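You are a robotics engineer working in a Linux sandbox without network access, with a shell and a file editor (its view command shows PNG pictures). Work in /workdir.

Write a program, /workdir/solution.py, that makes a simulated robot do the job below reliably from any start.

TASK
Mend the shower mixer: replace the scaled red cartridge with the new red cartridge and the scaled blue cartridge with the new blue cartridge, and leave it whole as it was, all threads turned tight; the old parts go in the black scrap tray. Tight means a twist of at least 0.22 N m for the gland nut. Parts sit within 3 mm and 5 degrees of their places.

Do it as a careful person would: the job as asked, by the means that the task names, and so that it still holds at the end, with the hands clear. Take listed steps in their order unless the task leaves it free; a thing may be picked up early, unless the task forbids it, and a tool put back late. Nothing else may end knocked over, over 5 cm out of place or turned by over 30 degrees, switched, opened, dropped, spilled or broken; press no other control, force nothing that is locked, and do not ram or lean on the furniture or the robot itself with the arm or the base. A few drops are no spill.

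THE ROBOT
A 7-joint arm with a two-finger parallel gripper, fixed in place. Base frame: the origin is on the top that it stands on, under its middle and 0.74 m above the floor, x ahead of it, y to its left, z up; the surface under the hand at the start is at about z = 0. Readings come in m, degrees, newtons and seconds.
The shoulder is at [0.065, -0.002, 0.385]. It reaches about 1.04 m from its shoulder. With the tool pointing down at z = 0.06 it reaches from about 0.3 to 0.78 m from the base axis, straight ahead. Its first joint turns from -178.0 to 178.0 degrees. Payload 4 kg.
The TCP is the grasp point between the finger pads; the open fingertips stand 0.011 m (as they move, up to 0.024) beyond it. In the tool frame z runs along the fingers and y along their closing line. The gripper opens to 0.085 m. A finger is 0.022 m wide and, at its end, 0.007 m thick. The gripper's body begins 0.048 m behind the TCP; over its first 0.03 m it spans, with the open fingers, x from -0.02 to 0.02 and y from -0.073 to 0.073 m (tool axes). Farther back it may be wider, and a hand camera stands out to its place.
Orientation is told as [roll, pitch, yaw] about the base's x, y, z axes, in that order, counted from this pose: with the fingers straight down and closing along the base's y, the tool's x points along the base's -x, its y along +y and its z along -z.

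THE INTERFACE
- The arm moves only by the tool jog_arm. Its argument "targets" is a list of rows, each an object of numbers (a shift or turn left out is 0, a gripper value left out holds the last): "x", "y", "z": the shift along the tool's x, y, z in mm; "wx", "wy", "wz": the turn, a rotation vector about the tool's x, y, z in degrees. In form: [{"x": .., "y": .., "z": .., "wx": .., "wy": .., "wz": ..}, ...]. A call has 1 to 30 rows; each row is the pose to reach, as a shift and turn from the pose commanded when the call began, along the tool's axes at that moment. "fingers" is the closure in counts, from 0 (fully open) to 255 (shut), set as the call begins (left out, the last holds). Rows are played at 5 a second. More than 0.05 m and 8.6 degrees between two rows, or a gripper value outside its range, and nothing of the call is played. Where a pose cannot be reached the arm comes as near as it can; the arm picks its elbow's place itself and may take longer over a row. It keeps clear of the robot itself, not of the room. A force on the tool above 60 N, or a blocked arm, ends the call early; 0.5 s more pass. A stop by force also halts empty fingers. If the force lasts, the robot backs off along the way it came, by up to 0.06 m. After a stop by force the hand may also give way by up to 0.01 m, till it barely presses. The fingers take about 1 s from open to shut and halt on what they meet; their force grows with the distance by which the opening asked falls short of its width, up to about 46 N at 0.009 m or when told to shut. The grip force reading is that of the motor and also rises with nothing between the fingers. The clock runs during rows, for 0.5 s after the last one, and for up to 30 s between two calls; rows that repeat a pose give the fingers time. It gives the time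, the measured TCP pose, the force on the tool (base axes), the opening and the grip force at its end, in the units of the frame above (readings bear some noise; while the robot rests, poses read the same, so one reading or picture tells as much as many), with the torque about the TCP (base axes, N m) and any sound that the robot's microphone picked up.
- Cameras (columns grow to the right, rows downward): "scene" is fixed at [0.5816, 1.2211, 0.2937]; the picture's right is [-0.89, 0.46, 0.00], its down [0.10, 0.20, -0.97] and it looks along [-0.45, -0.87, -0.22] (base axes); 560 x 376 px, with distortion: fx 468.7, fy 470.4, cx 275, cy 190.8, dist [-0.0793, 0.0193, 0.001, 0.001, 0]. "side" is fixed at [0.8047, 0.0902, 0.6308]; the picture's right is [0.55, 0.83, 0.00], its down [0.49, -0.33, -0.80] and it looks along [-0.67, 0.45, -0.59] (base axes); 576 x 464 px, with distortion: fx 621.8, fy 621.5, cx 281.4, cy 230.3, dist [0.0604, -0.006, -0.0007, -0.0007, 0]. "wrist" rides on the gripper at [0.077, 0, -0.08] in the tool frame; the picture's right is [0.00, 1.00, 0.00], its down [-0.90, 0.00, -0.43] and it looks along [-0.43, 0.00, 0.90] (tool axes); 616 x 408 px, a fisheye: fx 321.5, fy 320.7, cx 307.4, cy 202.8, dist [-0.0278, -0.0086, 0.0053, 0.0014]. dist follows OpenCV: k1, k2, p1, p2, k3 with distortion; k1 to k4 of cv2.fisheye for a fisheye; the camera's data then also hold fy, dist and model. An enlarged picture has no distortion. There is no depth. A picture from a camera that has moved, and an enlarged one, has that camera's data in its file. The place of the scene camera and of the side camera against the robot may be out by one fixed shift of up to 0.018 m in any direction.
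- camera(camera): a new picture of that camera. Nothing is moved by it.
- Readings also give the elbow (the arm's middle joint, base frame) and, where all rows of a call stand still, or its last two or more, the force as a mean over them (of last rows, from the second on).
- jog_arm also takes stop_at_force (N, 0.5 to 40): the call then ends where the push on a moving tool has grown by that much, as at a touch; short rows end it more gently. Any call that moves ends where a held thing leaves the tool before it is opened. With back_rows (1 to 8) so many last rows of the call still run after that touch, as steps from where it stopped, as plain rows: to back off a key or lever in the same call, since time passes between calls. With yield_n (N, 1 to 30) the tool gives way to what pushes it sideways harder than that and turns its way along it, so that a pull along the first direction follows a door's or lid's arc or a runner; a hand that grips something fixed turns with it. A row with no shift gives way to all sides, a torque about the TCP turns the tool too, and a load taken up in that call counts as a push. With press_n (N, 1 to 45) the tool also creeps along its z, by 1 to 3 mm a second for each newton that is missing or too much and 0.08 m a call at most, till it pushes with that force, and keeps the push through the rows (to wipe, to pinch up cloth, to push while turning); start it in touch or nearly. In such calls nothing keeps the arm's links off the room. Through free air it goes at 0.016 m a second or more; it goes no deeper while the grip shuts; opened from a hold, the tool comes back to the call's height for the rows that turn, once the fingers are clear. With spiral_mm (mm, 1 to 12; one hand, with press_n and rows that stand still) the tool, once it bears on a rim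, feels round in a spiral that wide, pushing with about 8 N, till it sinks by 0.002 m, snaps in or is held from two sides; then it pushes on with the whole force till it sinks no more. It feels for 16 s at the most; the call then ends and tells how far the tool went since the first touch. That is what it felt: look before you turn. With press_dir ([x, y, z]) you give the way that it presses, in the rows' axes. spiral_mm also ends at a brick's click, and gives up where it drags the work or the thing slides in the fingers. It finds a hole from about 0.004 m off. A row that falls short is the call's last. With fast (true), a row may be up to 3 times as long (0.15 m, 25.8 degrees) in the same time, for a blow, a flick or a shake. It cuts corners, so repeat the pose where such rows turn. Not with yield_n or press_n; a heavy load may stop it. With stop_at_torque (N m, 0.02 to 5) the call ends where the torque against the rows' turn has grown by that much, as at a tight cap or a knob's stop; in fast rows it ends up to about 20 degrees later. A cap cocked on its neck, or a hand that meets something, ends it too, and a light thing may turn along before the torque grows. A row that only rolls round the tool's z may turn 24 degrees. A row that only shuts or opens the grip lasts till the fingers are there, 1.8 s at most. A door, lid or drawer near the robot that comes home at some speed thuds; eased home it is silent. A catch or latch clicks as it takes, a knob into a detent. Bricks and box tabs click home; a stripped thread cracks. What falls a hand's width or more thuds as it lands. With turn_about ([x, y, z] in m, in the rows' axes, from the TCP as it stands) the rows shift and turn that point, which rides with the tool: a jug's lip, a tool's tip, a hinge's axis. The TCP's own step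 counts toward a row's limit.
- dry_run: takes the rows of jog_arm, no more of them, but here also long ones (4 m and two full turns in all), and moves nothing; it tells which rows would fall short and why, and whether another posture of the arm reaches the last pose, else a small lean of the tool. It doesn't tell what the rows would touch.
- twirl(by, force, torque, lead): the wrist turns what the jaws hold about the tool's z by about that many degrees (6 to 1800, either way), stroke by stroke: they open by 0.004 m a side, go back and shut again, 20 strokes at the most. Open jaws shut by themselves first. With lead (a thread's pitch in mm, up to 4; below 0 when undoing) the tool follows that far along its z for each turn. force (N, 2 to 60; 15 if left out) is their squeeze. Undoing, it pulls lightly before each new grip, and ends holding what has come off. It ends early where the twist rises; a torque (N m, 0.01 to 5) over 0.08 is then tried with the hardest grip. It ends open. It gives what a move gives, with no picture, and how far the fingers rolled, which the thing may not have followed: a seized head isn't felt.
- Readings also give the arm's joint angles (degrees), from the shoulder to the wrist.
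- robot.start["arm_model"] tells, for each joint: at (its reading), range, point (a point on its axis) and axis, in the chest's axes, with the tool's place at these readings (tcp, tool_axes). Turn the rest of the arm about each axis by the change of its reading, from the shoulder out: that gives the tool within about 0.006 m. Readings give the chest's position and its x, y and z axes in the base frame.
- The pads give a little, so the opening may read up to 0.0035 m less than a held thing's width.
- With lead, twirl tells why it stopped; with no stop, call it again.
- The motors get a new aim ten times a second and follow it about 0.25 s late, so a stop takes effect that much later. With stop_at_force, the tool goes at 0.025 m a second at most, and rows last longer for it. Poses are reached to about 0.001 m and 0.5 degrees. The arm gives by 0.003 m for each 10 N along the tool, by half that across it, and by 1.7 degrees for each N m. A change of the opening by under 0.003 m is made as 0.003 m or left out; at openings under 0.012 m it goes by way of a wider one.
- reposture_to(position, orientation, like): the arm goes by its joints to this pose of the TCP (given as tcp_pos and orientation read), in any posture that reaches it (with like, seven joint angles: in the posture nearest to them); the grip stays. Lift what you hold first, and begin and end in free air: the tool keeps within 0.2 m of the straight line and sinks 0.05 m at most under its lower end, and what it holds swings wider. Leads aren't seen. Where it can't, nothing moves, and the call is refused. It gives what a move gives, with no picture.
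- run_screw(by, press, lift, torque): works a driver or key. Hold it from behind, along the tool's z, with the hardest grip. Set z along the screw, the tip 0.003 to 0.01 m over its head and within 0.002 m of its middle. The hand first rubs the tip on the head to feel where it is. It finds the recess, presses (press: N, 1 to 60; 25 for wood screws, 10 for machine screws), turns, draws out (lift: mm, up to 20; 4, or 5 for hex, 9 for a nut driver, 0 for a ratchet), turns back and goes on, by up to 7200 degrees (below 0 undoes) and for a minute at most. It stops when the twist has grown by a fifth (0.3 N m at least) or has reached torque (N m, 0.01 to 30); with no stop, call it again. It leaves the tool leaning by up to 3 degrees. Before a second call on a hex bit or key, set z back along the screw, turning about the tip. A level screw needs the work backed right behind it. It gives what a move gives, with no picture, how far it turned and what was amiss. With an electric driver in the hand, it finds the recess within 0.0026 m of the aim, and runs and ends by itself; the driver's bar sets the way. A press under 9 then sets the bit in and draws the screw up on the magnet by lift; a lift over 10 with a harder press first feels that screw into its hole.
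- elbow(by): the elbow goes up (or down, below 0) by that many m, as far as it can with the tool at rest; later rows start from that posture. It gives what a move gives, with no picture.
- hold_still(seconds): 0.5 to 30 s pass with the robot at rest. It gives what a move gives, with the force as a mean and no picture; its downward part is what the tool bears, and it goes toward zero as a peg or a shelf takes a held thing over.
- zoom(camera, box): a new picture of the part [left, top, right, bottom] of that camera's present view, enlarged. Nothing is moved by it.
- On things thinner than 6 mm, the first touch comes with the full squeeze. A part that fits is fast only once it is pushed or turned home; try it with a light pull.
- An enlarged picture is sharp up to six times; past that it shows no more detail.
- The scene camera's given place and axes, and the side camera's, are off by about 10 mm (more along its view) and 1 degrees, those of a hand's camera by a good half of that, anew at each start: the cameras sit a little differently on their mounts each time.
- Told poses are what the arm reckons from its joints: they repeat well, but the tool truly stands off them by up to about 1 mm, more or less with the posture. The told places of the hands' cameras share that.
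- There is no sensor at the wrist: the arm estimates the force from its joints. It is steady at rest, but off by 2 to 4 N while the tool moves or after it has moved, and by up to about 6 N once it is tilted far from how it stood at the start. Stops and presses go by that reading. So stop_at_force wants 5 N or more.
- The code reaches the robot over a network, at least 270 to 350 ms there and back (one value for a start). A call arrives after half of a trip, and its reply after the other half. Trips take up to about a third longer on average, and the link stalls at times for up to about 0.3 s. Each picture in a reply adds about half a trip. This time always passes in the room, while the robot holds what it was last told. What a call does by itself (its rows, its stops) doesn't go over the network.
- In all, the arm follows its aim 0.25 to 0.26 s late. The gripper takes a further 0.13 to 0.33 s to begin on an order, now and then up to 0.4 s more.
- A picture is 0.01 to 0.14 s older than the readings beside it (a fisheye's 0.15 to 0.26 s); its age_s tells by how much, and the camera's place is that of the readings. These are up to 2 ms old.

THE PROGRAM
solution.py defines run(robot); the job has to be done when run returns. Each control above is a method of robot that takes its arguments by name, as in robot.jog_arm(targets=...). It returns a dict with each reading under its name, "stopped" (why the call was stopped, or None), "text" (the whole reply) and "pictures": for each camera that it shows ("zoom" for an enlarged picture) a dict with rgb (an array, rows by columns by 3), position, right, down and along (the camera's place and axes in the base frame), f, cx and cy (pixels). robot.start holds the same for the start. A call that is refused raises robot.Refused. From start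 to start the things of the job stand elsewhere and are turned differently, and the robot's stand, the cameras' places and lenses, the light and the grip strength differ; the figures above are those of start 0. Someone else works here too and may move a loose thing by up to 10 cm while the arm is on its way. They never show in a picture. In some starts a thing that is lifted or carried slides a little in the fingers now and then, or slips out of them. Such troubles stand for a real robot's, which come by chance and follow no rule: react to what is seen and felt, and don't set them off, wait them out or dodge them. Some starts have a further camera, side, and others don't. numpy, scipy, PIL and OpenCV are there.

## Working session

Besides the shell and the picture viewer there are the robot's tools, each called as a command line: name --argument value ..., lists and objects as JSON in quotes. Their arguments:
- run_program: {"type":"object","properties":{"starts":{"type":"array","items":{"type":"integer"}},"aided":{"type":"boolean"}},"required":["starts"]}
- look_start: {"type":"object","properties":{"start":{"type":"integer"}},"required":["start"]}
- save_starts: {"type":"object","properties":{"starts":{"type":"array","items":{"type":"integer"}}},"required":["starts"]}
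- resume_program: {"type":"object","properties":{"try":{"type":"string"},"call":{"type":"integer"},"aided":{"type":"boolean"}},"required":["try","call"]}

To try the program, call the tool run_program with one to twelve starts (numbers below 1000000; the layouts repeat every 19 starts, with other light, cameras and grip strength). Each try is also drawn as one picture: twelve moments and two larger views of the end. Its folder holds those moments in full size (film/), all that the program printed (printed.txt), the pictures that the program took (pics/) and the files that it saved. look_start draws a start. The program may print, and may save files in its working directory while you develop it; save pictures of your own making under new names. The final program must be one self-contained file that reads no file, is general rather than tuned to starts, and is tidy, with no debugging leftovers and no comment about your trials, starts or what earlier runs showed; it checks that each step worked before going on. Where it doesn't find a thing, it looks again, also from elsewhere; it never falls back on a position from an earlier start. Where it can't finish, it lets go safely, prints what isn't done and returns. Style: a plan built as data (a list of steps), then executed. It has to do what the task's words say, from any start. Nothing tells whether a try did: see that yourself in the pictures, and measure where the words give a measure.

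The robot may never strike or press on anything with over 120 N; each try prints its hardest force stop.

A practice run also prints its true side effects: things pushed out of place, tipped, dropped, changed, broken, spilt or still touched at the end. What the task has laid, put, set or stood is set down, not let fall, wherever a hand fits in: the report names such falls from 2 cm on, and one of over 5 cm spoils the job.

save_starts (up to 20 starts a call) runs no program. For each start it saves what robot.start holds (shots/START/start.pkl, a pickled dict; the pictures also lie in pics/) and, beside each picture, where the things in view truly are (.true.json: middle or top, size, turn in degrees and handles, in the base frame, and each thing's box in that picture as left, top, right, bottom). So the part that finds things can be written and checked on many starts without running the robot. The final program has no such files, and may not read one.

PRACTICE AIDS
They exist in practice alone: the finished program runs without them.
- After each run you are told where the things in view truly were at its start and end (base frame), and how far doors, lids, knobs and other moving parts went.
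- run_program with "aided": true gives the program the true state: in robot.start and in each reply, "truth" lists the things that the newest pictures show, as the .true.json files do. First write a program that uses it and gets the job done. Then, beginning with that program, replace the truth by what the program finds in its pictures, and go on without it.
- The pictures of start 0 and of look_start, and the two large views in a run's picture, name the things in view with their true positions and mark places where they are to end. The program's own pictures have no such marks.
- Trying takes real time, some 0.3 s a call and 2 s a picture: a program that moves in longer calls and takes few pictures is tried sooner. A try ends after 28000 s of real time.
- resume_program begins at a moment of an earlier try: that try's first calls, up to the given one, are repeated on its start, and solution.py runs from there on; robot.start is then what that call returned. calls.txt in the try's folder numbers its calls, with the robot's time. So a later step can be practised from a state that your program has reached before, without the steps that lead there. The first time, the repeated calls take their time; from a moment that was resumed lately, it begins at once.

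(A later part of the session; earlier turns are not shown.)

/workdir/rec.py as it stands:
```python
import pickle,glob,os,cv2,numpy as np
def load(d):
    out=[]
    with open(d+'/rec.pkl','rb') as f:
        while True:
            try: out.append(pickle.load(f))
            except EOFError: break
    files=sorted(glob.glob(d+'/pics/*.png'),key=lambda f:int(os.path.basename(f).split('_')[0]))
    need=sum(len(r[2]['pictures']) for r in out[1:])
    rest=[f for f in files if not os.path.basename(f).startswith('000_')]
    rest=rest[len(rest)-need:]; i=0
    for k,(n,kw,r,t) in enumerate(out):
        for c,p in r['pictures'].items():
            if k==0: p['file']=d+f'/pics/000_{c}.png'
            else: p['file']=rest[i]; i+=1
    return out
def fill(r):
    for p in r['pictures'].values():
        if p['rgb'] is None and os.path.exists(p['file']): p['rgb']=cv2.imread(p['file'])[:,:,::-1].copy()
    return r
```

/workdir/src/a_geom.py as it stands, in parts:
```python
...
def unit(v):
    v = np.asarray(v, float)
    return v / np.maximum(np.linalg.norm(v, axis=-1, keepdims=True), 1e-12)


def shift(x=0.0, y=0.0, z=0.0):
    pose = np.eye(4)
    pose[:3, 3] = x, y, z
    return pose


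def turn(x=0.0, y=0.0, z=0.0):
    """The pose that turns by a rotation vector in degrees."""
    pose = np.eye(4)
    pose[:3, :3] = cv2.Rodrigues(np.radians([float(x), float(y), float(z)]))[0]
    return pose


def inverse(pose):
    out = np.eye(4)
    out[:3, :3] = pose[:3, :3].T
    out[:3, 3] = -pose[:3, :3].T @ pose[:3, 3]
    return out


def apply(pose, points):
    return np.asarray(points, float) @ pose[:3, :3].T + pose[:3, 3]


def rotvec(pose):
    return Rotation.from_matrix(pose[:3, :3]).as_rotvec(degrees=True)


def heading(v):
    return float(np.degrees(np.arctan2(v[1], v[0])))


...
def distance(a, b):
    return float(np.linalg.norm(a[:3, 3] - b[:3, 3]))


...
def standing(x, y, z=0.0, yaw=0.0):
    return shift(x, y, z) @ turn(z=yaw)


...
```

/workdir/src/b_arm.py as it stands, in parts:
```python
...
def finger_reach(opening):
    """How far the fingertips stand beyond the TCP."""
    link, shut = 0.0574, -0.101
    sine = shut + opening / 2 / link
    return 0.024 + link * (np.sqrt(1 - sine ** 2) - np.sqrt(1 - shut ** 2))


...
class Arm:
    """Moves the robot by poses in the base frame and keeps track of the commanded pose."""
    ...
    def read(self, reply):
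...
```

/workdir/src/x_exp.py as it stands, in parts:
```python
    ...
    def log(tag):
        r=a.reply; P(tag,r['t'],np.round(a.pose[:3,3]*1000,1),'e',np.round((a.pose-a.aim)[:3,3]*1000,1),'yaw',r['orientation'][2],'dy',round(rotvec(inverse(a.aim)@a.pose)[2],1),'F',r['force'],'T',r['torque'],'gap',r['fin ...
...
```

View /workdir/tmp/m.png

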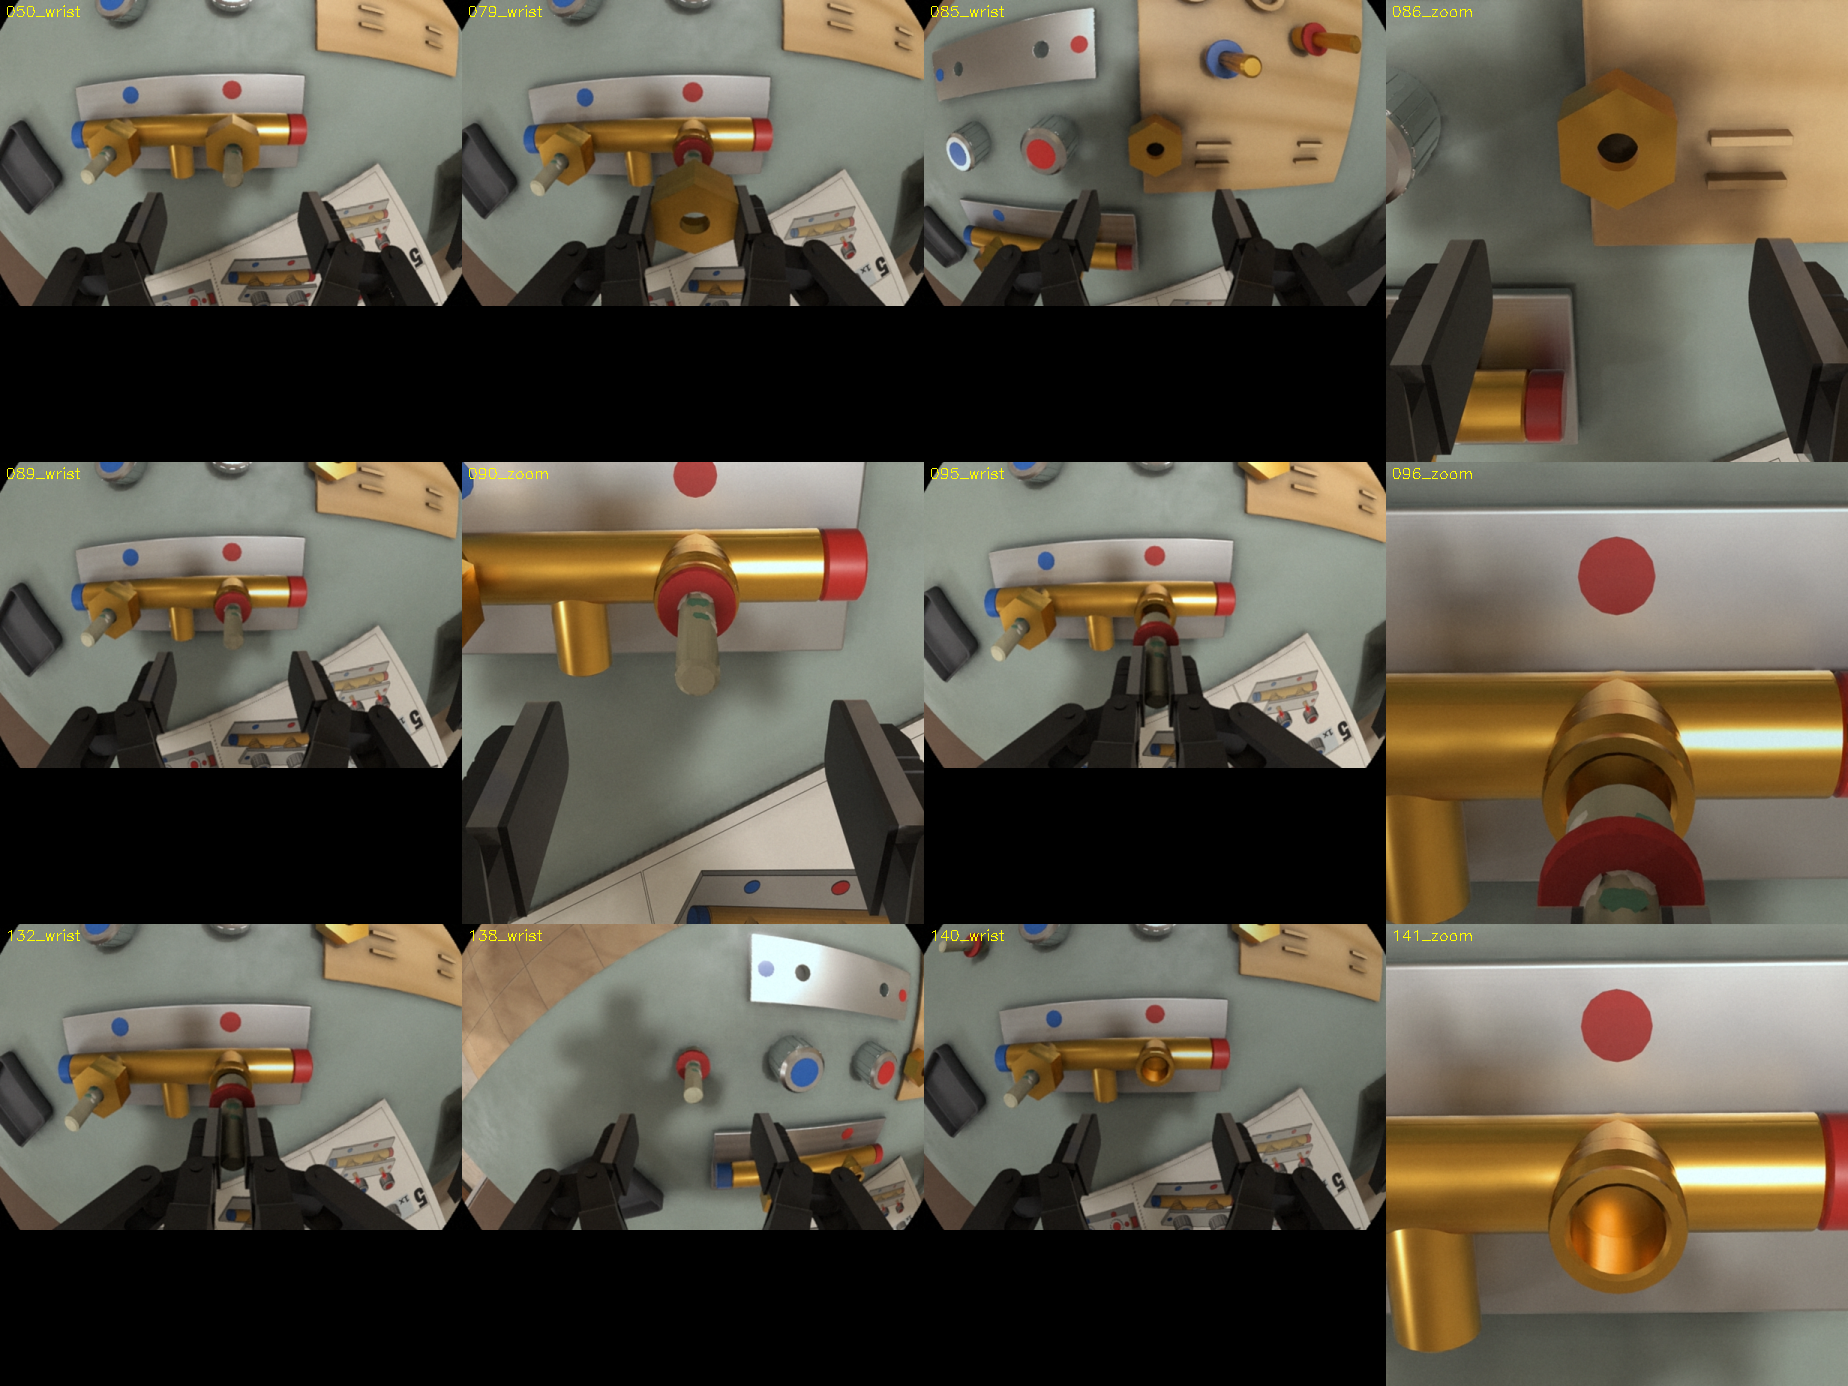

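```bash
cd /workdir; cat > src/c_vision.py <<'E'
# ---------------------------------------------------------------- shapes and pictures

PLAIN, RED, BLUE, BRASS, DARK = range(5)


def polygon(corners, radius=1.0, start=0.0):
    angles = np.radians(start + np.arange(corners) * 360 / corners)
    return radius * np.c_[np.cos(angles), np.sin(angles)]


def rectangle(length, width, corner=0.0):
    centres = np.array([[1, 1], [-1, 1], [-1, -1], [1, -1]]) * (np.array([length, width]) / 2 - corner)
    arcs = [polygon(12, corner, 90 * k)[:4 if corner else 1] + centre for k, centre in enumerate(centres)]
    return np.vstack(arcs)


CIRCLE = polygon(32)


def level(outline, z):
    return np.c_[outline, np.full(len(outline), z)]


class Solid:
    """A convex body through a stack of outlines, with sample points along its edges."""

    def __init__(self, levels, paint=PLAIN, pose=np.eye(4), spacing=0.002, rims=None):
        rings = apply(pose, np.array(levels))
        ahead = np.roll(rings, -1, axis=1)
        count, flat = rings.shape[1], len(rings) == 1
        top = np.broadcast_to(pose[:3, 2], (1, count, 3))
        sides = unit(np.cross(ahead[:-1] - rings[:-1], rings[1:] - rings[:-1]))
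        faces = np.concatenate([top if flat else -top, sides, top])
        self.corners = rings.reshape(-1, 3)
        normals = np.vstack([faces[0, :1], sides.reshape(-1, 3), faces[-1, :1]])
        self.planes = None if flat else np.c_[normals, -(self.corners @ normals.T).max(axis=0)]
        edges = []
        for j, k in np.ndindex(len(rings), count):
            if rims is None or j in rims:
                outward = np.cross(ahead[j, k] - rings[j, k], top[0, 0]) if flat else faces[j, k] + faces[j + 1, k]
                edges.append((rings[j, k], ahead[j, k], faces[j, k], faces[j + 1, k], outward, 0))
            if j + 1 < len(rings):
                one, other = sides[j, k - 1], sides[j, k]
                edges.append((rings[j, k], rings[j + 1, k], one, other, one + other, count > 8))
        samples = []
        for a, b, one, other, outward, smooth in edges:
            pieces = max(1, round(np.linalg.norm(b - a) / spacing))
            samples += [np.r_[a + (b - a) * (i + 0.5) / pieces, unit(b - a), one, other, unit(outward),
                              smooth, paint, flat] for i in range(pieces)]
        self.samples = np.array(samples)

    def hides(self, points, eye):
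        near = points @ self.planes[:, :3].T + self.planes[:, 3] + 0.0003
        far = self.planes[:, :3] @ eye + self.planes[:, 3] + 0.0003
        crossing = near / np.where(near == far, 1e-12, near - far)
        enter = np.where(near > 0, crossing, 0).max(axis=1)
        leave = np.where(far > 0, crossing, 1).min(axis=1)
        return (enter < leave) & ~((near > 0) & (far > 0)).any(axis=1)


def lathe(profile, paint=PLAIN, pose=np.eye(4), **options):
    """A round solid from (radius, height) pairs; one pair alone makes a flat spot."""
    return Solid([level(CIRCLE * radius, z) for radius, z in profile], paint, pose, **options)


def prism(outline, bottom, top, paint=PLAIN, **options):
    return Solid([level(outline, bottom), level(outline, top)], paint, **options)


class Shape:
    def __init__(self, *solids):
        self.solids = [solid for solid in solids if solid.planes is not None]
        self.samples = np.vstack([solid.samples for solid in solids])
        self.corners = np.vstack([solid.corners for solid in self.solids])

    def hides(self, pose, points, eye):
        """Which of the points this shape, at this pose, hides from the eye."""
        points, eye = apply(inverse(pose), points), apply(inverse(pose), eye)
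        hidden = np.zeros(len(points), bool)
        rays = unit(points - eye)
        for solid in self.solids:
            middle = solid.corners.mean(axis=0)
            size = np.linalg.norm(solid.corners - middle, axis=1).max()
            close = ~hidden & (np.linalg.norm(np.cross(rays, middle - eye), axis=1) < size)
            if close.any():
                hidden[close] = solid.hides(points[close], eye)
        return hidden


def finger_hulls(gap):
    """Convex point sets, in the tool frame, that wrap the fingers and their links."""
    tip, pad = finger_reach(gap), gap / 2
    parts = [[(0.0118, pad - 0.0004, tip + 0.001), (0.0118, pad + 0.008, tip + 0.001),
              (0.0118, pad + 0.0145, tip - 0.018), (0.0118, pad - 0.0004, tip - 0.05),
              (0.0118, pad + 0.018, tip - 0.05)],
             [(0.02, pad + 0.001, tip - 0.039), (0.02, pad + 0.03, tip - 0.038), (0.02, pad + 0.032, tip - 0.05),
              (0.02, 0.005, -0.075), (0.02, 0.074, -0.075)]]
    return [np.array([(x * front, y * side, z) for x, y, z in part for front in (-1, 1)])
            for part in parts for side in (-1, 1)]


class Mount:
    """How the wrist camera truly sits, against the place that the robot tells."""

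    def __init__(self):
        self.error = np.eye(4)


class View:
    """A wrist picture with its camera, its colour layers and the part of it that the hand leaves clear."""

    def __init__(self, picture, hand, gap, mount):
        self.hand, self.mount = hand, mount
        self.told = shift(*picture["position"])
        self.told[:3, :3] = Rotation.from_matrix(
            np.column_stack([picture[axis] for axis in ("right", "down", "along")])).as_matrix()
        self.focal = np.array([picture["f"], picture.get("fy", picture["f"])])
        self.centre = np.array([picture["cx"], picture["cy"]])
        self.lens = np.array(picture["dist"], float) if picture.get("model") == "fisheye" else None
        rgb = cv2.GaussianBlur(picture["rgb"].astype(np.float32), (0, 0), 0.6)
        r, g, b = np.moveaxis(rgb, 2, 0)
        self.rgb = rgb
        self.tints = np.dstack([np.minimum(r - g, r - 2 * g + b) / (r + 20), np.minimum(b - g, b - r) / (b + 20),
                                (np.minimum(r, g) - b) / (g + 20), -np.log(rgb.max(axis=2) + 10)])
        rows, columns = np.indices(r.shape)
        clear = (self.rays(np.c_[columns.ravel(), rows.ravel()]) @ self.pose[:3, 2] > 0.5).reshape(r.shape)
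        clear = clear.astype(np.uint8)
        for hull in finger_hulls(gap):
            mixed = np.vstack([(s * hull[:, None] + (1 - s) * hull[None]).reshape(-1, 3) for s in (0, 0.25, 0.5)])
            cv2.fillConvexPoly(clear, cv2.convexHull(self.project(apply(hand, mixed)).round().astype(np.int32)), 0)
        self.clear = ndimage.binary_erosion(clear, iterations=2)

    @property
    def pose(self):
        return self.told @ self.mount.error

    @property
    def eye(self):
        return self.pose[:3, 3]

    def bent(self, theta):
        return theta * np.polyval(np.r_[self.lens[::-1], 1.0], theta ** 2)

    def project(self, points):
        local = apply(inverse(self.pose), points)
        side = np.maximum(np.linalg.norm(local[..., :2], axis=-1), 1e-9)
        theta = np.minimum(np.arctan2(side, local[..., 2]), 1.4)
        radius = np.tan(theta) if self.lens is None else self.bent(theta)
        return local[..., :2] * (radius / side)[..., None] * self.focal + self.centre

    def rays(self, pixels):
        flat = (np.asarray(pixels, float) - self.centre) / self.focal
        radius = np.maximum(np.linalg.norm(flat, axis=-1), 1e-9)
        table = np.linspace(0, 1.4, 300)
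        theta = np.arctan(radius) if self.lens is None else np.interp(radius, self.bent(table), table)
        local = np.concatenate([flat * (np.sin(theta) / radius)[..., None], np.cos(theta)[..., None]], axis=-1)
        return local @ self.pose[:3, :3].T

    def ground(self, pixels, z):
        """Where the rays through these pixels come down to a height."""
        rays = self.rays(pixels)
        return self.eye + rays * ((z - self.eye[2]) / np.minimum(rays[..., 2:], -0.05))

    def shows(self, pixels):
        height, width = self.clear.shape
        pixels = np.round(pixels).astype(int)
        return self.clear[np.clip(pixels[..., 1], 0, height - 1), np.clip(pixels[..., 0], 0, width - 1)]

    @staticmethod
    def sample(layer, pixels):
        grid = pixels.astype(np.float32).reshape(len(pixels), -1, 2)
        values = cv2.remap(layer, grid, None, cv2.INTER_LINEAR, borderMode=cv2.BORDER_REPLICATE)
        return values.reshape(pixels.shape[:-1] + layer.shape[2:])

    def contrast(self, pixels, normals, paints, width):
        """For edges by places: the step in colour across each, and how well it suits the paint inside."""
        across = width * normals[:, None]
        inner, outer = self.sample(self.rgb, pixels - across), self.sample(self.rgb, pixels + across)
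        step = np.linalg.norm(inner - outer, axis=-1)
        suits = np.clip(step / (0.1 * (inner + outer).sum(axis=-1) / 3 + 8) - 0.2, 0, 1)
        layer = np.maximum(paints - 1, 0)[:, None, None]
        inner, outer = (np.take_along_axis(self.sample(self.tints, pixels + side * 1.3 * across), layer, 2)[..., 0]
                        for side in (-1, 1))
        coloured = np.clip((inner - outer) / 0.12, 0, 1) * np.clip((inner - 0.03) / 0.09, 0, 1)
        gates = [1.0, coloured, coloured, np.clip((inner - 0.2) / 0.3, 0.1, 1), np.clip((inner - outer) / 0.25, 0, 1)]
        return step, suits * np.choose(paints[:, None], gates) * self.shows(pixels)


class Outline:
    """The edges of a shape at a pose that a view can show, and how they move with the pose."""

    def __init__(self, view, shape, pose, frame, others=()):
        samples = shape.samples
        sight = apply(inverse(pose), view.eye) - samples[:, :3]
        one, other = ((sight * samples[:, k:k + 3]).sum(axis=1) > 0 for k in (6, 9))
        border = (one != other) | ((samples[:, 17] > 0) & one)
        keep = border | (one & (samples[:, 15] == 0) & ~np.isin(samples[:, 16], (RED, BLUE, DARK)))
        self.facing = keep.sum()
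        keep[keep] = view.shows(view.project(apply(pose, samples[keep, :3])))
        for body, place in [(shape, pose)] + [(thing.shape, thing.pose) for thing in others]:
            keep[keep] = ~body.hides(place, apply(pose, samples[keep, :3]), view.eye)
        samples = samples[keep]
        points = apply(pose, samples[:, :3])
        self.view, self.index, self.paints = view, np.flatnonzero(keep), samples[:, 16].astype(int)
        self.pixels = view.project(points)
        slopes = np.stack([view.project(points + 1e-4 * axis) - self.pixels for axis in np.eye(3)], axis=2) / 1e-4
        along, outward = (np.einsum("nij,nj->ni", slopes, samples[:, k:k + 3] @ pose[:3, :3].T) for k in (3, 12))
        self.normals = unit(along[:, ::-1] * [1, -1])
        self.normals *= np.where((self.normals * outward).sum(axis=1) < 0, -1, 1)[:, None]
        swings = np.radians(np.cross(frame[:3, :3].T[None], (points - frame[:3, 3])[:, None])).transpose(0, 2, 1)
        self.motion = np.concatenate([slopes @ frame[:3, :3], slopes @ swings], axis=2)

    def __len__(self):
        return len(self.pixels)

    def scan(self, steps, width):
        """For each small change of the pose, how well some of the edges then lie on the picture's."""
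        some = np.linspace(0, len(self) - 1, min(len(self), 150)).astype(int)
        pixels = self.pixels[some, None] + np.einsum("nij,mj->nmi", self.motion[some], steps)
        return self.view.contrast(pixels, self.normals[some], self.paints[some], width)[1].mean(axis=0)

    def match(self, reach):
        """For each edge: how far out the picture's edge lies, and how clear it is."""
        offsets = np.arange(-reach - 0.5, reach + 0.6, 0.5)
        pixels = self.pixels[:, None] + offsets[:, None] * self.normals[:, None]
        step, suits = self.view.contrast(pixels, self.normals, self.paints, 1.0)
        before, here, after = step[:, :-2], step[:, 1:-1], step[:, 2:]
        suits = suits[:, 1:-1] * ((here >= before) & (here > after))
        best = (suits * here ** 0.3 / (1 + (offsets[1:-1] / reach) ** 2)).argmax(axis=1)
        before, here, after, suits = (a[np.arange(len(self)), best] for a in (before, here, after, suits))
        between = np.clip((after - before) / np.maximum(2 * here - before - after, 1e-6) / 4, -0.25, 0.25)
        return offsets[best + 1] + between, suits


class Fit:
    """The pose near a guess that lays a shape's edges on those in the views.

    The pose may change along and about the frame's axes by about the spread (m and degrees)."""

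    def __init__(self, shape, pose, frame, spread, views, others=(), reaches=(5, 3, 2, 2)):
        self.pose, self.score, self.count, self.certainty = pose, 0.0, 0, np.zeros((6, 6))
        prior = np.diag(1 / np.maximum(spread, 1e-7) ** 2)
        change = np.zeros(6)
        for reach in reaches:
            outlines = [Outline(view, shape, self.pose, frame, others) for view in views]
            outlines = [outline for outline in outlines if len(outline) >= 10]
            if not outlines:
                self.score = 0.0
                return
            misses, suits = np.hstack([outline.match(reach) for outline in outlines])
            slopes = np.vstack([np.einsum("ni,nij->nj", o.normals, o.motion) for o in outlines])
            step = np.zeros(6)
            for softness in (0.6, 0.35, 0.25, 0.25):
                weights = suits / (1 + ((misses - slopes @ step) / (softness * reach)) ** 2) ** 2
                self.certainty = slopes.T * weights @ slopes
                step = np.linalg.solve(self.certainty + prior, slopes.T @ (weights * misses) - prior @ change)
            change += step
            self.pose = frame @ shift(*change[:3]) @ turn(*change[3:]) @ inverse(frame) @ pose
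            self.count = len(misses)
            self.score = float((suits * np.exp(-(misses - slopes @ step) ** 2 / 2)).mean())
        self.change = change


def search(shape, guesses, span, view, others=(), keep=3):
    """Slides each guessed pose about by up to span, level, and gives the likeliest places."""
    found = []
    for pose in guesses:
        outline = Outline(view, shape, pose, shift(*pose[:3, 3]), others)
        if len(outline) < 10:
            continue
        pixel = 1 / np.linalg.norm(outline.motion[:, :, :2], axis=1).max(axis=1).mean()
        width = max(1.2, span / pixel / 14)
        line = np.arange(-int(span / pixel / width / 1.3) - 1, int(span / pixel / width / 1.3) + 2) * 1.3 * width * pixel
        steps = np.array([(x, y, 0, 0, 0, 0) for x in line for y in line])
        scores = outline.scan(steps, width)
        found.append((scores.max(), shift(*steps[scores.argmax(), :3]) @ pose))
    return [pose for _, pose in sorted(found, key=lambda pair: -pair[0])[:keep]]


E
cat > dims.py <<'E'
import numpy as np
src=''.join(open(f'src/{n}.py').read() for n in ('a_geom','b_arm','c_vision')); exec(src,globals())
D=dict(hb=.006,bl=.24,bw=.1,dy=-.036,dx=.05,dr=.008,pz=.024,pr=.016,px=.103,cr=.0168,cx=.117,orad=.011,oy=.05,br=.015,
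       pl=.19,pw=.056,pdx=.08,pdr=.0065,phr=.007,hr=.021,ht=.0175,hc=.032,hd=.0135,hz=.036,nr=.0225,nh=.007,nz=.022,
       kr=.0135,kz0=.02,kz1=.025,sr=.006,sz=.07,kb=.01,st=.005,tl=.13,tw=.11,th=.028,tc=.012,tb=.0,til=.116,tiw=.096,tic=.006)
def shapes(D):
    d=type('d',(),D); S={}
    X=lambda s: shift(z=d.pz)@turn(y=90*s)
    S['body']=Shape(prism(rectangle(d.bl,d.bw),0,d.hb,spacing=.004,rims=[1]),
      lathe([(d.dr,d.hb)],RED,shift(-d.dx,d.dy)),lathe([(d.dr,d.hb)],BLUE,shift(d.dx,d.dy)),
      lathe([(d.pr,-d.px),(d.pr,d.px)],BRASS,X(1),spacing=.004,rims=[]),
      lathe([(d.cr,d.px),(d.cr,d.cx)],RED,X(-1)),lathe([(d.cr,d.px),(d.cr,d.cx)],BLUE,X(1)),
      lathe([(d.orad,0),(d.orad,d.oy)],BRASS,shift(z=d.pz)@turn(x=-90),rims=[1]),
      *[lathe([(d.br,d.pz),(d.br,.06)],BRASS,shift(x),rims=[1]) for x in (-.05,.05)])
    S['plate']=Shape(prism(rectangle(d.pl,d.pw),0,.01,spacing=.004),lathe([(d.pdr,.01)],RED,shift(-d.pdx)),lathe([(d.pdr,.01)],BLUE,shift(d.pdx)),
      *[lathe([(d.phr,.01)],PLAIN,shift(x)) for x in (-.05,.05)])
    for n,c in (('red',RED),('blue',BLUE)):
        S[n+' handle']=Shape(lathe([(d.hr,0),(d.hr,d.hc),(d.ht,d.hz)]),lathe([(d.hd,d.hz)],c))
        for k,p in (('new',BRASS),('old',PLAIN)):
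            S[k+' '+n]=Shape(lathe([(d.kb,0),(d.kb,d.kz0)],p,rims=[0]),lathe([(d.kr,d.kz0),(d.kr,d.kz1)],c),lathe([(d.sr,d.kz1),(d.sr,d.sz-.001),(d.st,d.sz)],p,rims=[1,2]))
    S['nut']=Shape(prism(polygon(6,d.nr,30),0,d.nz,BRASS),lathe([(d.nh,d.nz)]))
    S['tray']=Shape(Solid([level(rectangle(d.tl-d.tb,d.tw-d.tb,d.tc),0),level(rectangle(d.tl,d.tw,d.tc),d.th)],DARK,spacing=.004),Solid([level(rectangle(d.til,d.tiw,d.tic),d.th)],spacing=.004))
    return S
class Th:
    def __init__(s,name,shape,pose): s.name,s.shape,s.pose=name,shape,pose
KEY={'shower mixer body':'body','cover plate':'plate','red topped handle':'red handle','blue topped handle':'blue handle','gland nut':'nut','new red cartridge':'new red','new blue cartridge':'new blue','scaled red cartridge':'old red','scaled blue cartridge':'old blue','black scrap tray':'tray'}
def things(truth,S):
    out=[]
    for t in truth:
        if t['name'] in KEY and abs(t.get('tilt',0))<3:
            c=t.get('centre') or t['top']; k=KEY[t['name']]
            z=0 if k=='tray' else t['foot_top_z'][0]
            out.append(Th(k,S[k],standing(c[0],c[1],z,t['yaw'])))
    return out
import rec
def views(run,mount=None):
    mount=mount or Mount(); R=rec.load(run); a=Arm.__new__(Arm); out=[]; truth=[]
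    for n,kw,r,t in R:
        if 'tcp_pos' in r: a.read(r)
        for c,p in r['pictures'].items():
            if c in('wrist','zoom'):
                rec.fill(r); v=View(p,a.pose.copy(),a.gap,mount); v.file=p['file']; v.gap=a.gap
                if c=='wrist': truth=r.get('truth',[])
                v.truth=truth; v.zoom=c=='zoom'; out.append(v)
    return out
def draw(v,items,scale=2,others=None):
    im=cv2.resize(v.rgb[:,:,::-1].astype(np.uint8),None,fx=scale,fy=scale,interpolation=cv2.INTER_CUBIC)
    cs,_=cv2.findContours(v.clear.astype(np.uint8),cv2.RETR_LIST,cv2.CHAIN_APPROX_NONE)
    cv2.drawContours(im,[c*scale for c in cs],-1,(255,0,255),1)
    for t in items:
        o=Outline(v,t.shape,t.pose,t.pose,[x for x in (others or items) if x is not t and x.shape is not t.shape or (x is not t and distance(x.pose,t.pose)>.02)])
        if len(o)==0: continue
        m,s=o.match(2)
        for p,mm,ss in zip(o.pixels,m,s):
            q=(p+.5)*scale-.5
            cv2.circle(im,(int(q[0]*16),int(q[1]*16)),16,(0,255,0) if ss>.5 and abs(mm)<1 else (0,255,255) if ss>.5 else (0,0,255),-1,cv2.LINE_AA,4)
    return im
E
cat > t1.py <<'E'
from dims import *
import time
S=shapes(D); V=views('runs/010_start17'); ims=[]
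for v in V:
    if not any(k in v.file for k in ('004_w','095_w','090_z','079_w')): continue
    T=things(v.truth,S); b=[t for t in T if t.name=='body'][0]; rest=[t for t in T if t is not b]
    t0=time.time(); p=search(b.shape,[b.pose@turn(z=a) for a in (-1,0,1)],.012,v,rest,1)[0]; t1=time.time()
    f=Fit(b.shape,p,p,np.array([.01,.01,.01,1,1,2]),[v],rest,(8,6,4,3,2)); print(v.file,f.score,f.count,np.round((inverse(b.pose)@f.pose)[:3,3]*1000,1),np.round(rotvec(inverse(b.pose)@f.pose),2),t1-t0,time.time()-t1)
    C=f.pose@inverse(b.pose)
    for t in T: t.pose=C@t.pose
    im=draw(v,T,2); ims.append(cv2.resize(im,None,fx=.75,fy=.75,interpolation=cv2.INTER_AREA)[:612] if not v.zoom else im[150:762,150:1074])
cv2.imwrite('tmp/m.png',np.vstack([np.hstack(ims[:2]),np.hstack(ims[2:])]))
E
python3 t1.py
```

```text
runs/010_start17/pics/004_wrist.png 0.4788264911180647 269 [ 0.4 -0.3  1. ] [-0.4   0.6   0.49] 0.09669995307922363 0.04279327392578125
runs/010_start17/pics/079_wrist.png 0.4057007532939342 423 [-0.7  0.2 -3.6] [-0.17  0.77  0.42] 0.11786437034606934 0.059230804443359375
runs/010_start17/pics/090_zoom.png 0.3456421603558893 278 [-0.3  1.9 -2. ] [-2.34  0.5   0.53] 0.11857986450195312 0.043623924255371094
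runs/010_start17/pics/095_wrist.png 0.36831212223417814 442 [0.3 0.9 0.1] [-1.64  0.06  0.2 ] 0.12427878379821777 0.062162160873413086
```

View /workdir/tmp/m.png

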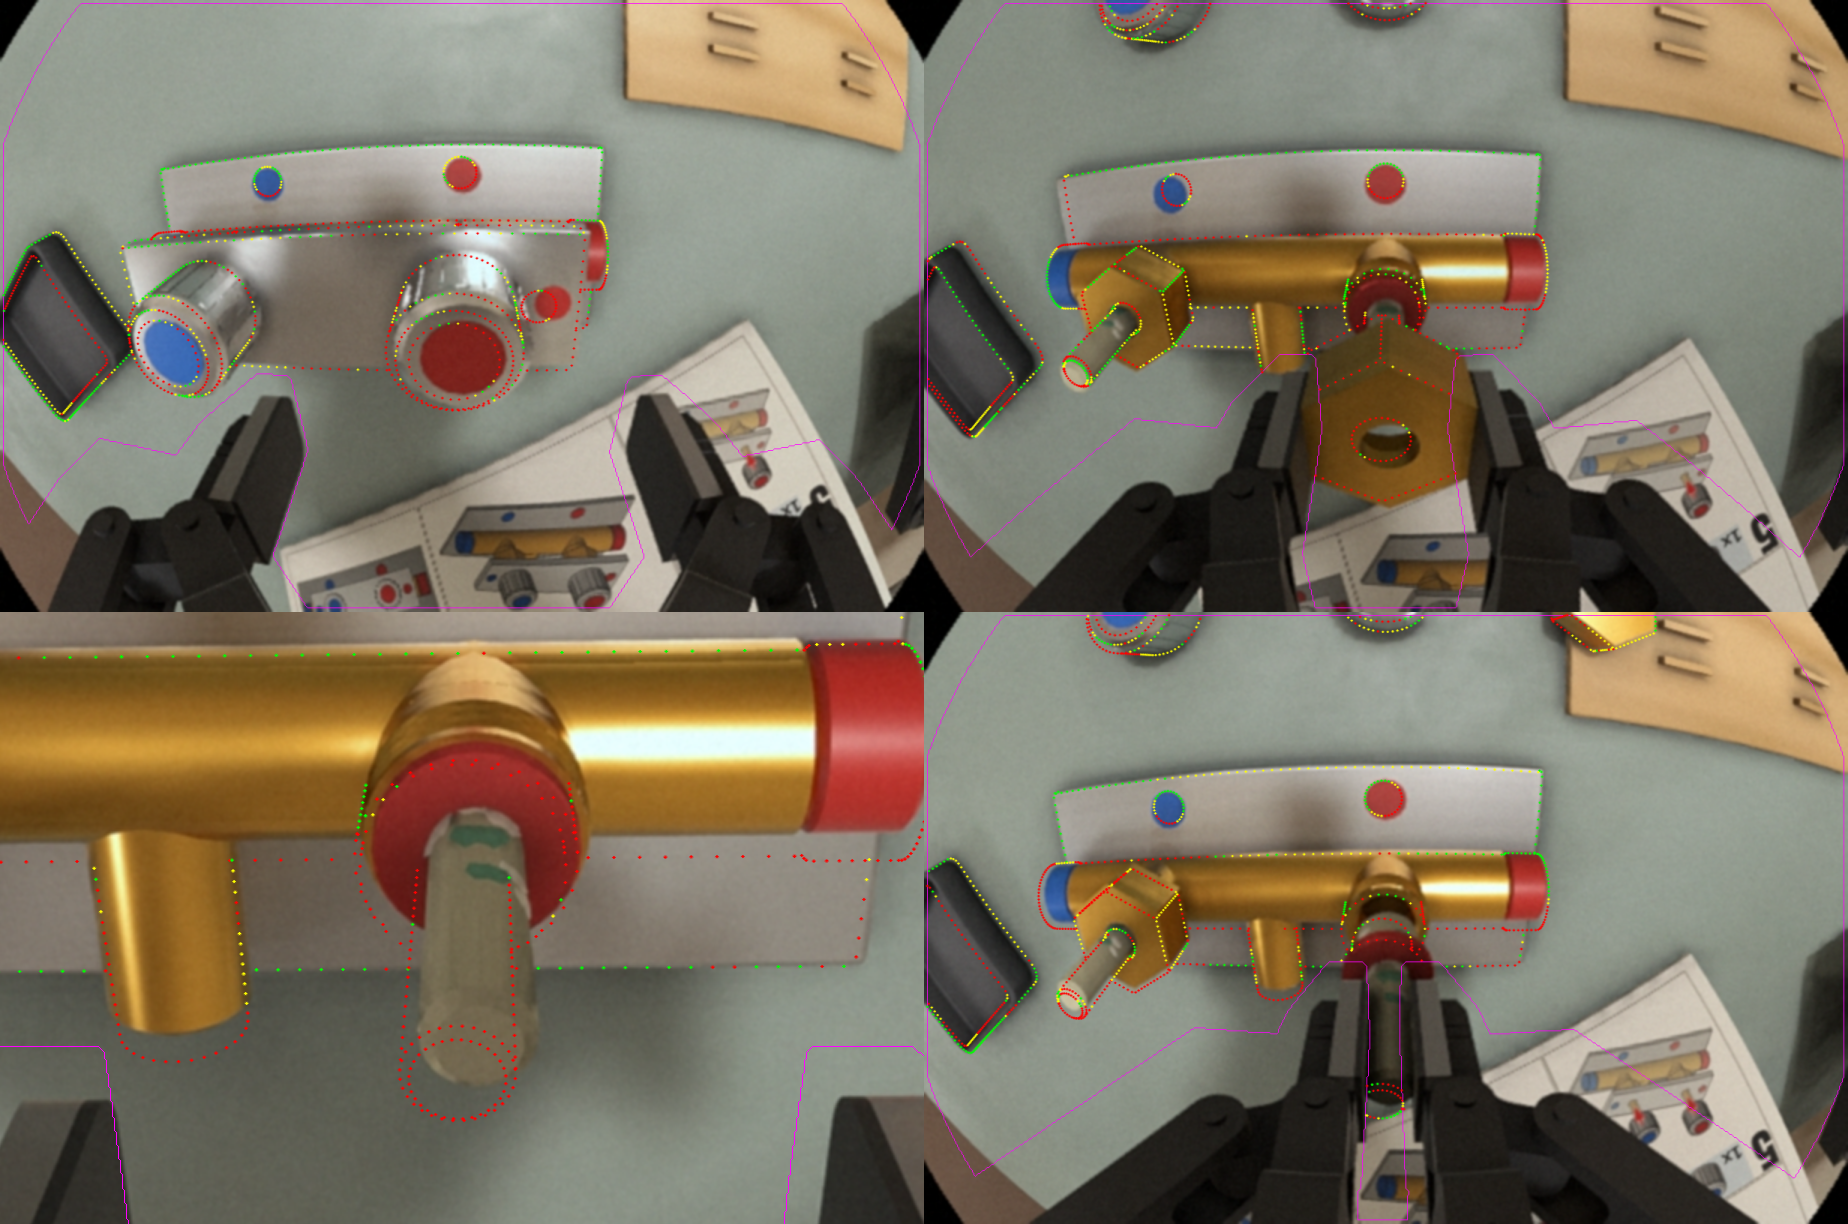

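```bash
cd /workdir; cat > t2.py <<'E'
from dims import *
import pickle,sys
D.update(pr=.0145,cr=.015,dr=.009,dy=-.035,pdx=.085,px=.1,cx=.115,oy=.048,pdr=.007)
runs=['runs/010_start17','runs/009_start12','runs/010_start7','runs/010_start9','runs/010_start15']+[f'runs/008_start{k}' for k in (0,1,2,4,8)]
S=shapes(D); items=[]
SEAT={'plate':.071,'red handle':.083,'blue handle':.083,'nut':.049,'old red':.04,'old blue':.04}
for run in runs:
    for v in views(run):
        T=things(v.truth,S); b=[t for t in T if t.name=='body']
        if not b or v.eye[2]>.3 or np.linalg.norm((v.eye-b[0].pose[:3,3])[:2])>.16: continue
        b=b[0]; rel=[]; loose=[]
        for t in T:
            L=inverse(b.pose)@t.pose
            if t is b: rel.append(('body',np.eye(4)))
            elif t.name in SEAT and abs(L[2,3]-SEAT[t.name])<.0006 and abs(L[1,3])<.003 and abs(L[0,3])<.06:
                rel.append((t.name,standing(round(L[0,3]/.05)*.05,0,SEAT[t.name],round(heading(L[:3,0])))))
            elif t.pose[2,3]>.03: loose.append(t)
        p=search(b.shape,[b.pose@turn(z=a) for a in (-1,0,1)],.01,v,[t for t in T if t is not b],1)
        if p and not (v.zoom and items[-1]['v'].told[0,3]!=v.told[0,3]): items.append(dict(v=v,pose=items[-1]['pose'] if v.zoom else p[0],rel=rel,loose=loose,truth=b.pose))
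print(len(items))
keys=[k for k in D if k not in('bl','pl','tl','tw','th','tc','tb','til','tiw','tic','kb','sz','hz','nz','kz0','pw')]
for it,reach in enumerate((8,7,6,5,4,3,3,2.5,2,2,2)):
    S=shapes(D); dS=[shapes({**D,k:D[k]+1e-7}) for k in keys]
    A=np.zeros((len(keys),)*2); g=np.zeros(len(keys)); back=[]
    for I in items:
        v=I['v']; T=[Th(n,S[n],I['pose']@L) for n,L in I['rel']]; Jp=[];Jd=[];M=[];W=[]
        for t in T:
            o=Outline(v,t.shape,t.pose,I['pose'],[x for x in T+I['loose'] if x is not t])
            if len(o)<5: continue
            m,s=o.match(reach*(1.5 if v.zoom else 1)); Jp.append(np.einsum('ni,nij->nj',o.normals,o.motion)); M.append(m); W.append(s*(1 if t.name in('body','plate') or 'handle' in t.name else .5))
            Jd.append(np.stack([((v.project(apply(t.pose,d[t.name].samples[o.index,:3]))-o.pixels)*o.normals).sum(1)/1e-7 if len(d[t.name].samples)==len(t.shape.samples) else 0*m for d in dS],1))
        Jp,Jd,M,W=np.vstack(Jp),np.vstack(Jd),np.hstack(M),np.hstack(W)
        I['score']=(W*np.exp(-M**2/2)).mean()
        w=W/(1+(M/(.5*reach*(1.5 if v.zoom else 1)))**2)**2
        Hpp=Jp.T*w@Jp+np.diag([1e4]*3+[1]*3); Hpd=Jp.T*w@Jd; gp=Jp.T@(w*M); K=np.linalg.inv(Hpp)
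        A+=Jd.T*w@Jd-Hpd.T@K@Hpd; g+=Jd.T@(w*M)-Hpd.T@K@gp; back.append((K,Hpd,gp))
    dd=np.linalg.solve(A+np.eye(len(keys))*1e7,g)*(it>0)
    for k,x in zip(keys,dd): D[k]+=x
    for I,(K,Hpd,gp) in zip(items,back):
        s=K@(gp-Hpd@dd); I['pose']=I['pose']@shift(*s[:3])@turn(*s[3:])
    print(it,round(np.mean([I['score'] for I in items]),3),flush=True)
print({k:round(D[k]*1000,2) for k in keys}); pickle.dump(D,open('tmp/D.pkl','wb'))
S=shapes(D); ims=[]
for I in items:
    v=I['v']
    if any(k in v.file for k in ('17/pics/004_w','17/pics/089_w','17/pics/090_z','12/pics/010_z')):
        T=[Th(n,S[n],I['pose']@L) for n,L in I['rel']]
        im=draw(v,T,2); ims.append(im[100:712,150:1074])
cv2.imwrite('tmp/m.png',np.vstack([np.hstack(ims[:2]),np.hstack(ims[2:])]))
E
time python3 t2.py
```

```text
75
0 0.288
1 0.37
2 0.468
3 0.514
4 0.537
5 0.552
6 0.558
7 0.564
8 0.567
9 0.57
10 0.572
{'hb': np.float64(7.49), 'bw': np.float64(98.97), 'dy': np.float64(-34.08), 'dx': np.float64(50.47), 'dr': np.float64(8.93), 'pz': np.float64(23.3), 'pr': np.float64(13.98), 'px': np.float64(102.13), 'cr': np.float64(14.54), 'cx': np.float64(116.19), 'orad': np.float64(11.67), 'oy': np.float64(45.38), 'br': np.float64(15.14), 'pdx': np.float64(83.34), 'pdr': np.float64(6.95), 'phr': np.float64(7.38), 'hr': np.float64(21.11), 'ht': np.float64(18.05), 'hc': np.float64(32.75), 'hd': np.float64(12.94), 'nr': np.float64(22.59), 'nh': np.float64(7.02), 'kr': np.float64(13.54), 'kz1': np.float64(23.9), 'sr': np.float64(6.04), 'st': np.float64(5.44)}Traceback (most recent call last):
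  File "/workdir/t2.py", line 49, in <module>
    cv2.imwrite('tmp/m.png',np.vstack([np.hstack(ims[:2]),np.hstack(ims[2:])]))
                            ~~~~~~~~~^^^^^^^^^^^^^^^^^^^^^^^^^^^^^^^^^^^^^^^^^
    return _nx.concatenate(arrs, 0, dtype=dtype, casting=casting)
           ~~~~~~~~~~~~~~~^^^^^^^^^^^^^^^^^^^^^^^^^^^^^^^^^^^^^^^
ValueError: all the input array dimensions except for the concatenation axis must match exactly, but along dimension 1, the array at index 0 has size 1848 and the array at index 1 has size 924

real	3m6.863s
user	3m15.595s
sys	0m2.064s
```

View /workdir/tmp/m.png

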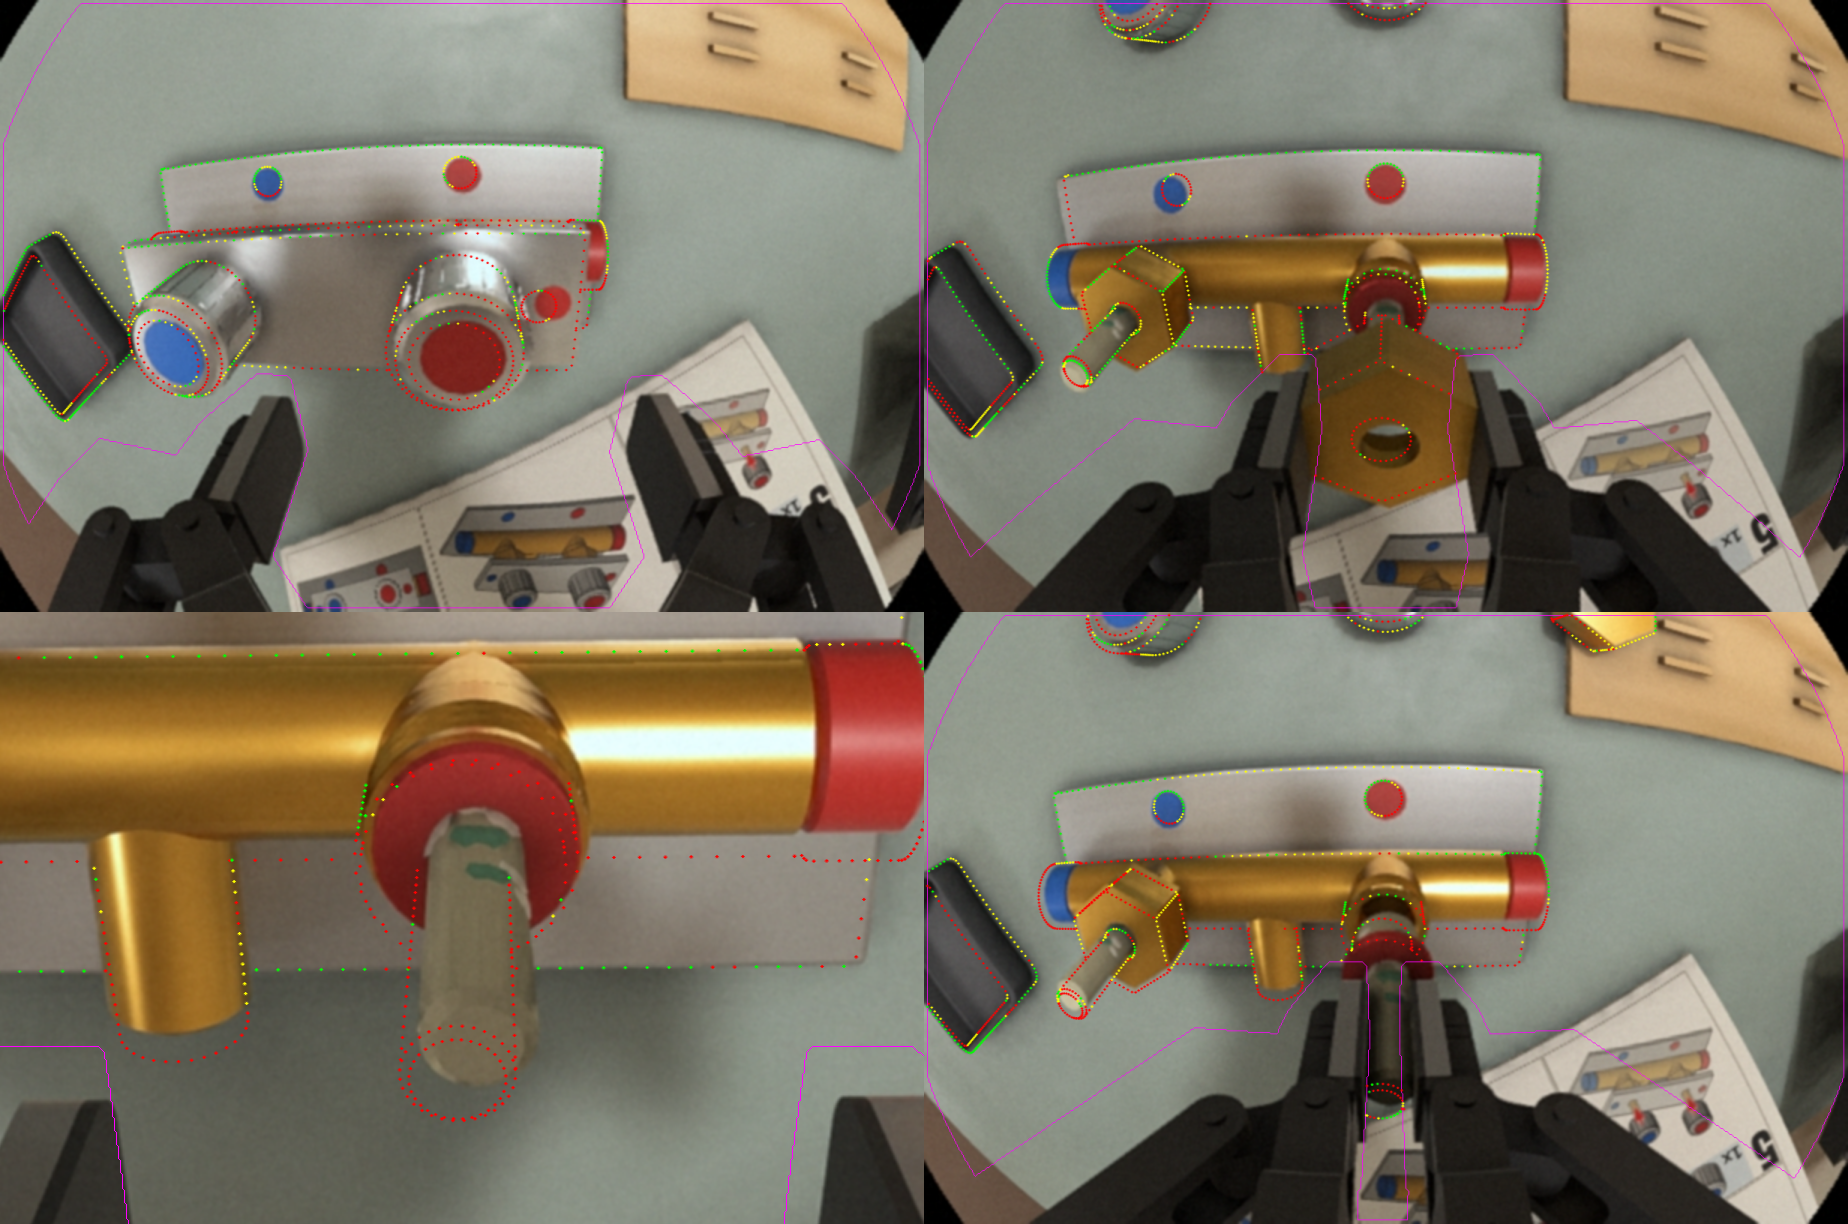

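```bash
cd /workdir; python3 - <<'E'
s=open('t2.py').read()
s=s.replace("D.update(pr=.0145,cr=.015,dr=.009,dy=-.035,pdx=.085,px=.1,cx=.115,oy=.048,pdr=.007)","D.update(pickle.load(open('tmp/D.pkl','rb'))); D.update(dx=.05,bl=.239,hdz=.036,pdz=.01,ddz=.008,nz0=0.,hz0=0.)")
s=s.replace("not in('bl','pl',","not in('dx',").replace(",'pw')",",'nz0','hz0')").replace(",'kz0'","")
s=s.replace("(8,7,6,5,4,3,3,2.5,2,2,2)","(7,5,3,3,2.5,2,2,2,2)")
s=s.replace("12/pics/010_z","12/pics/047_z").replace("ims.append(im[100:712,150:1074])","ims.append(im[100:650,250:1050])")
s=s.replace("print({k:round(D[k]*1000,2)","print({k:round(float(D[k])*1000,2)").replace("np.vstack([np.hstack(ims[:2]),np.hstack(ims[2:])])","np.vstack([np.hstack(ims[:2]),np.hstack(ims[-2:])])")
open('t2.py','w').write(s)
s=open('dims.py').read()
s=s.replace("(d.dr,d.hb)","(d.dr,d.ddz)").replace("(d.pdr,.01)","(d.pdr,d.pdz)").replace("(d.hd,d.hz)","(d.hd,d.hdz)")
open('dims.py','w').write(s)
E
time python3 t2.py
```

```text
75
0 0.329
1 0.452
2 0.511
3 0.53
4 0.546
5 0.556
6 0.56
7 0.562
8 0.563
{'hb': 8.17, 'bl': 238.32, 'bw': 98.57, 'dy': -34.16, 'dr': 8.86, 'pz': 23.87, 'pr': 14.15, 'px': 101.58, 'cr': 14.44, 'cx': 115.61, 'orad': 11.65, 'oy': 45.2, 'br': 15.24, 'pl': 189.95, 'pw': 55.78, 'pdx': 83.04, 'pdr': 6.91, 'phr': 7.32, 'hr': 21.07, 'ht': 18.02, 'hc': 32.85, 'hd': 12.92, 'nr': 22.52, 'nh': 7.0, 'kr': 13.41, 'kz0': 20.9, 'kz1': 24.73, 'sr': 6.03, 'st': 5.14, 'hdz': 36.23, 'pdz': 10.67, 'ddz': 9.42}
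real	3m18.224s
user	3m25.807s
sys	0m1.904s
```

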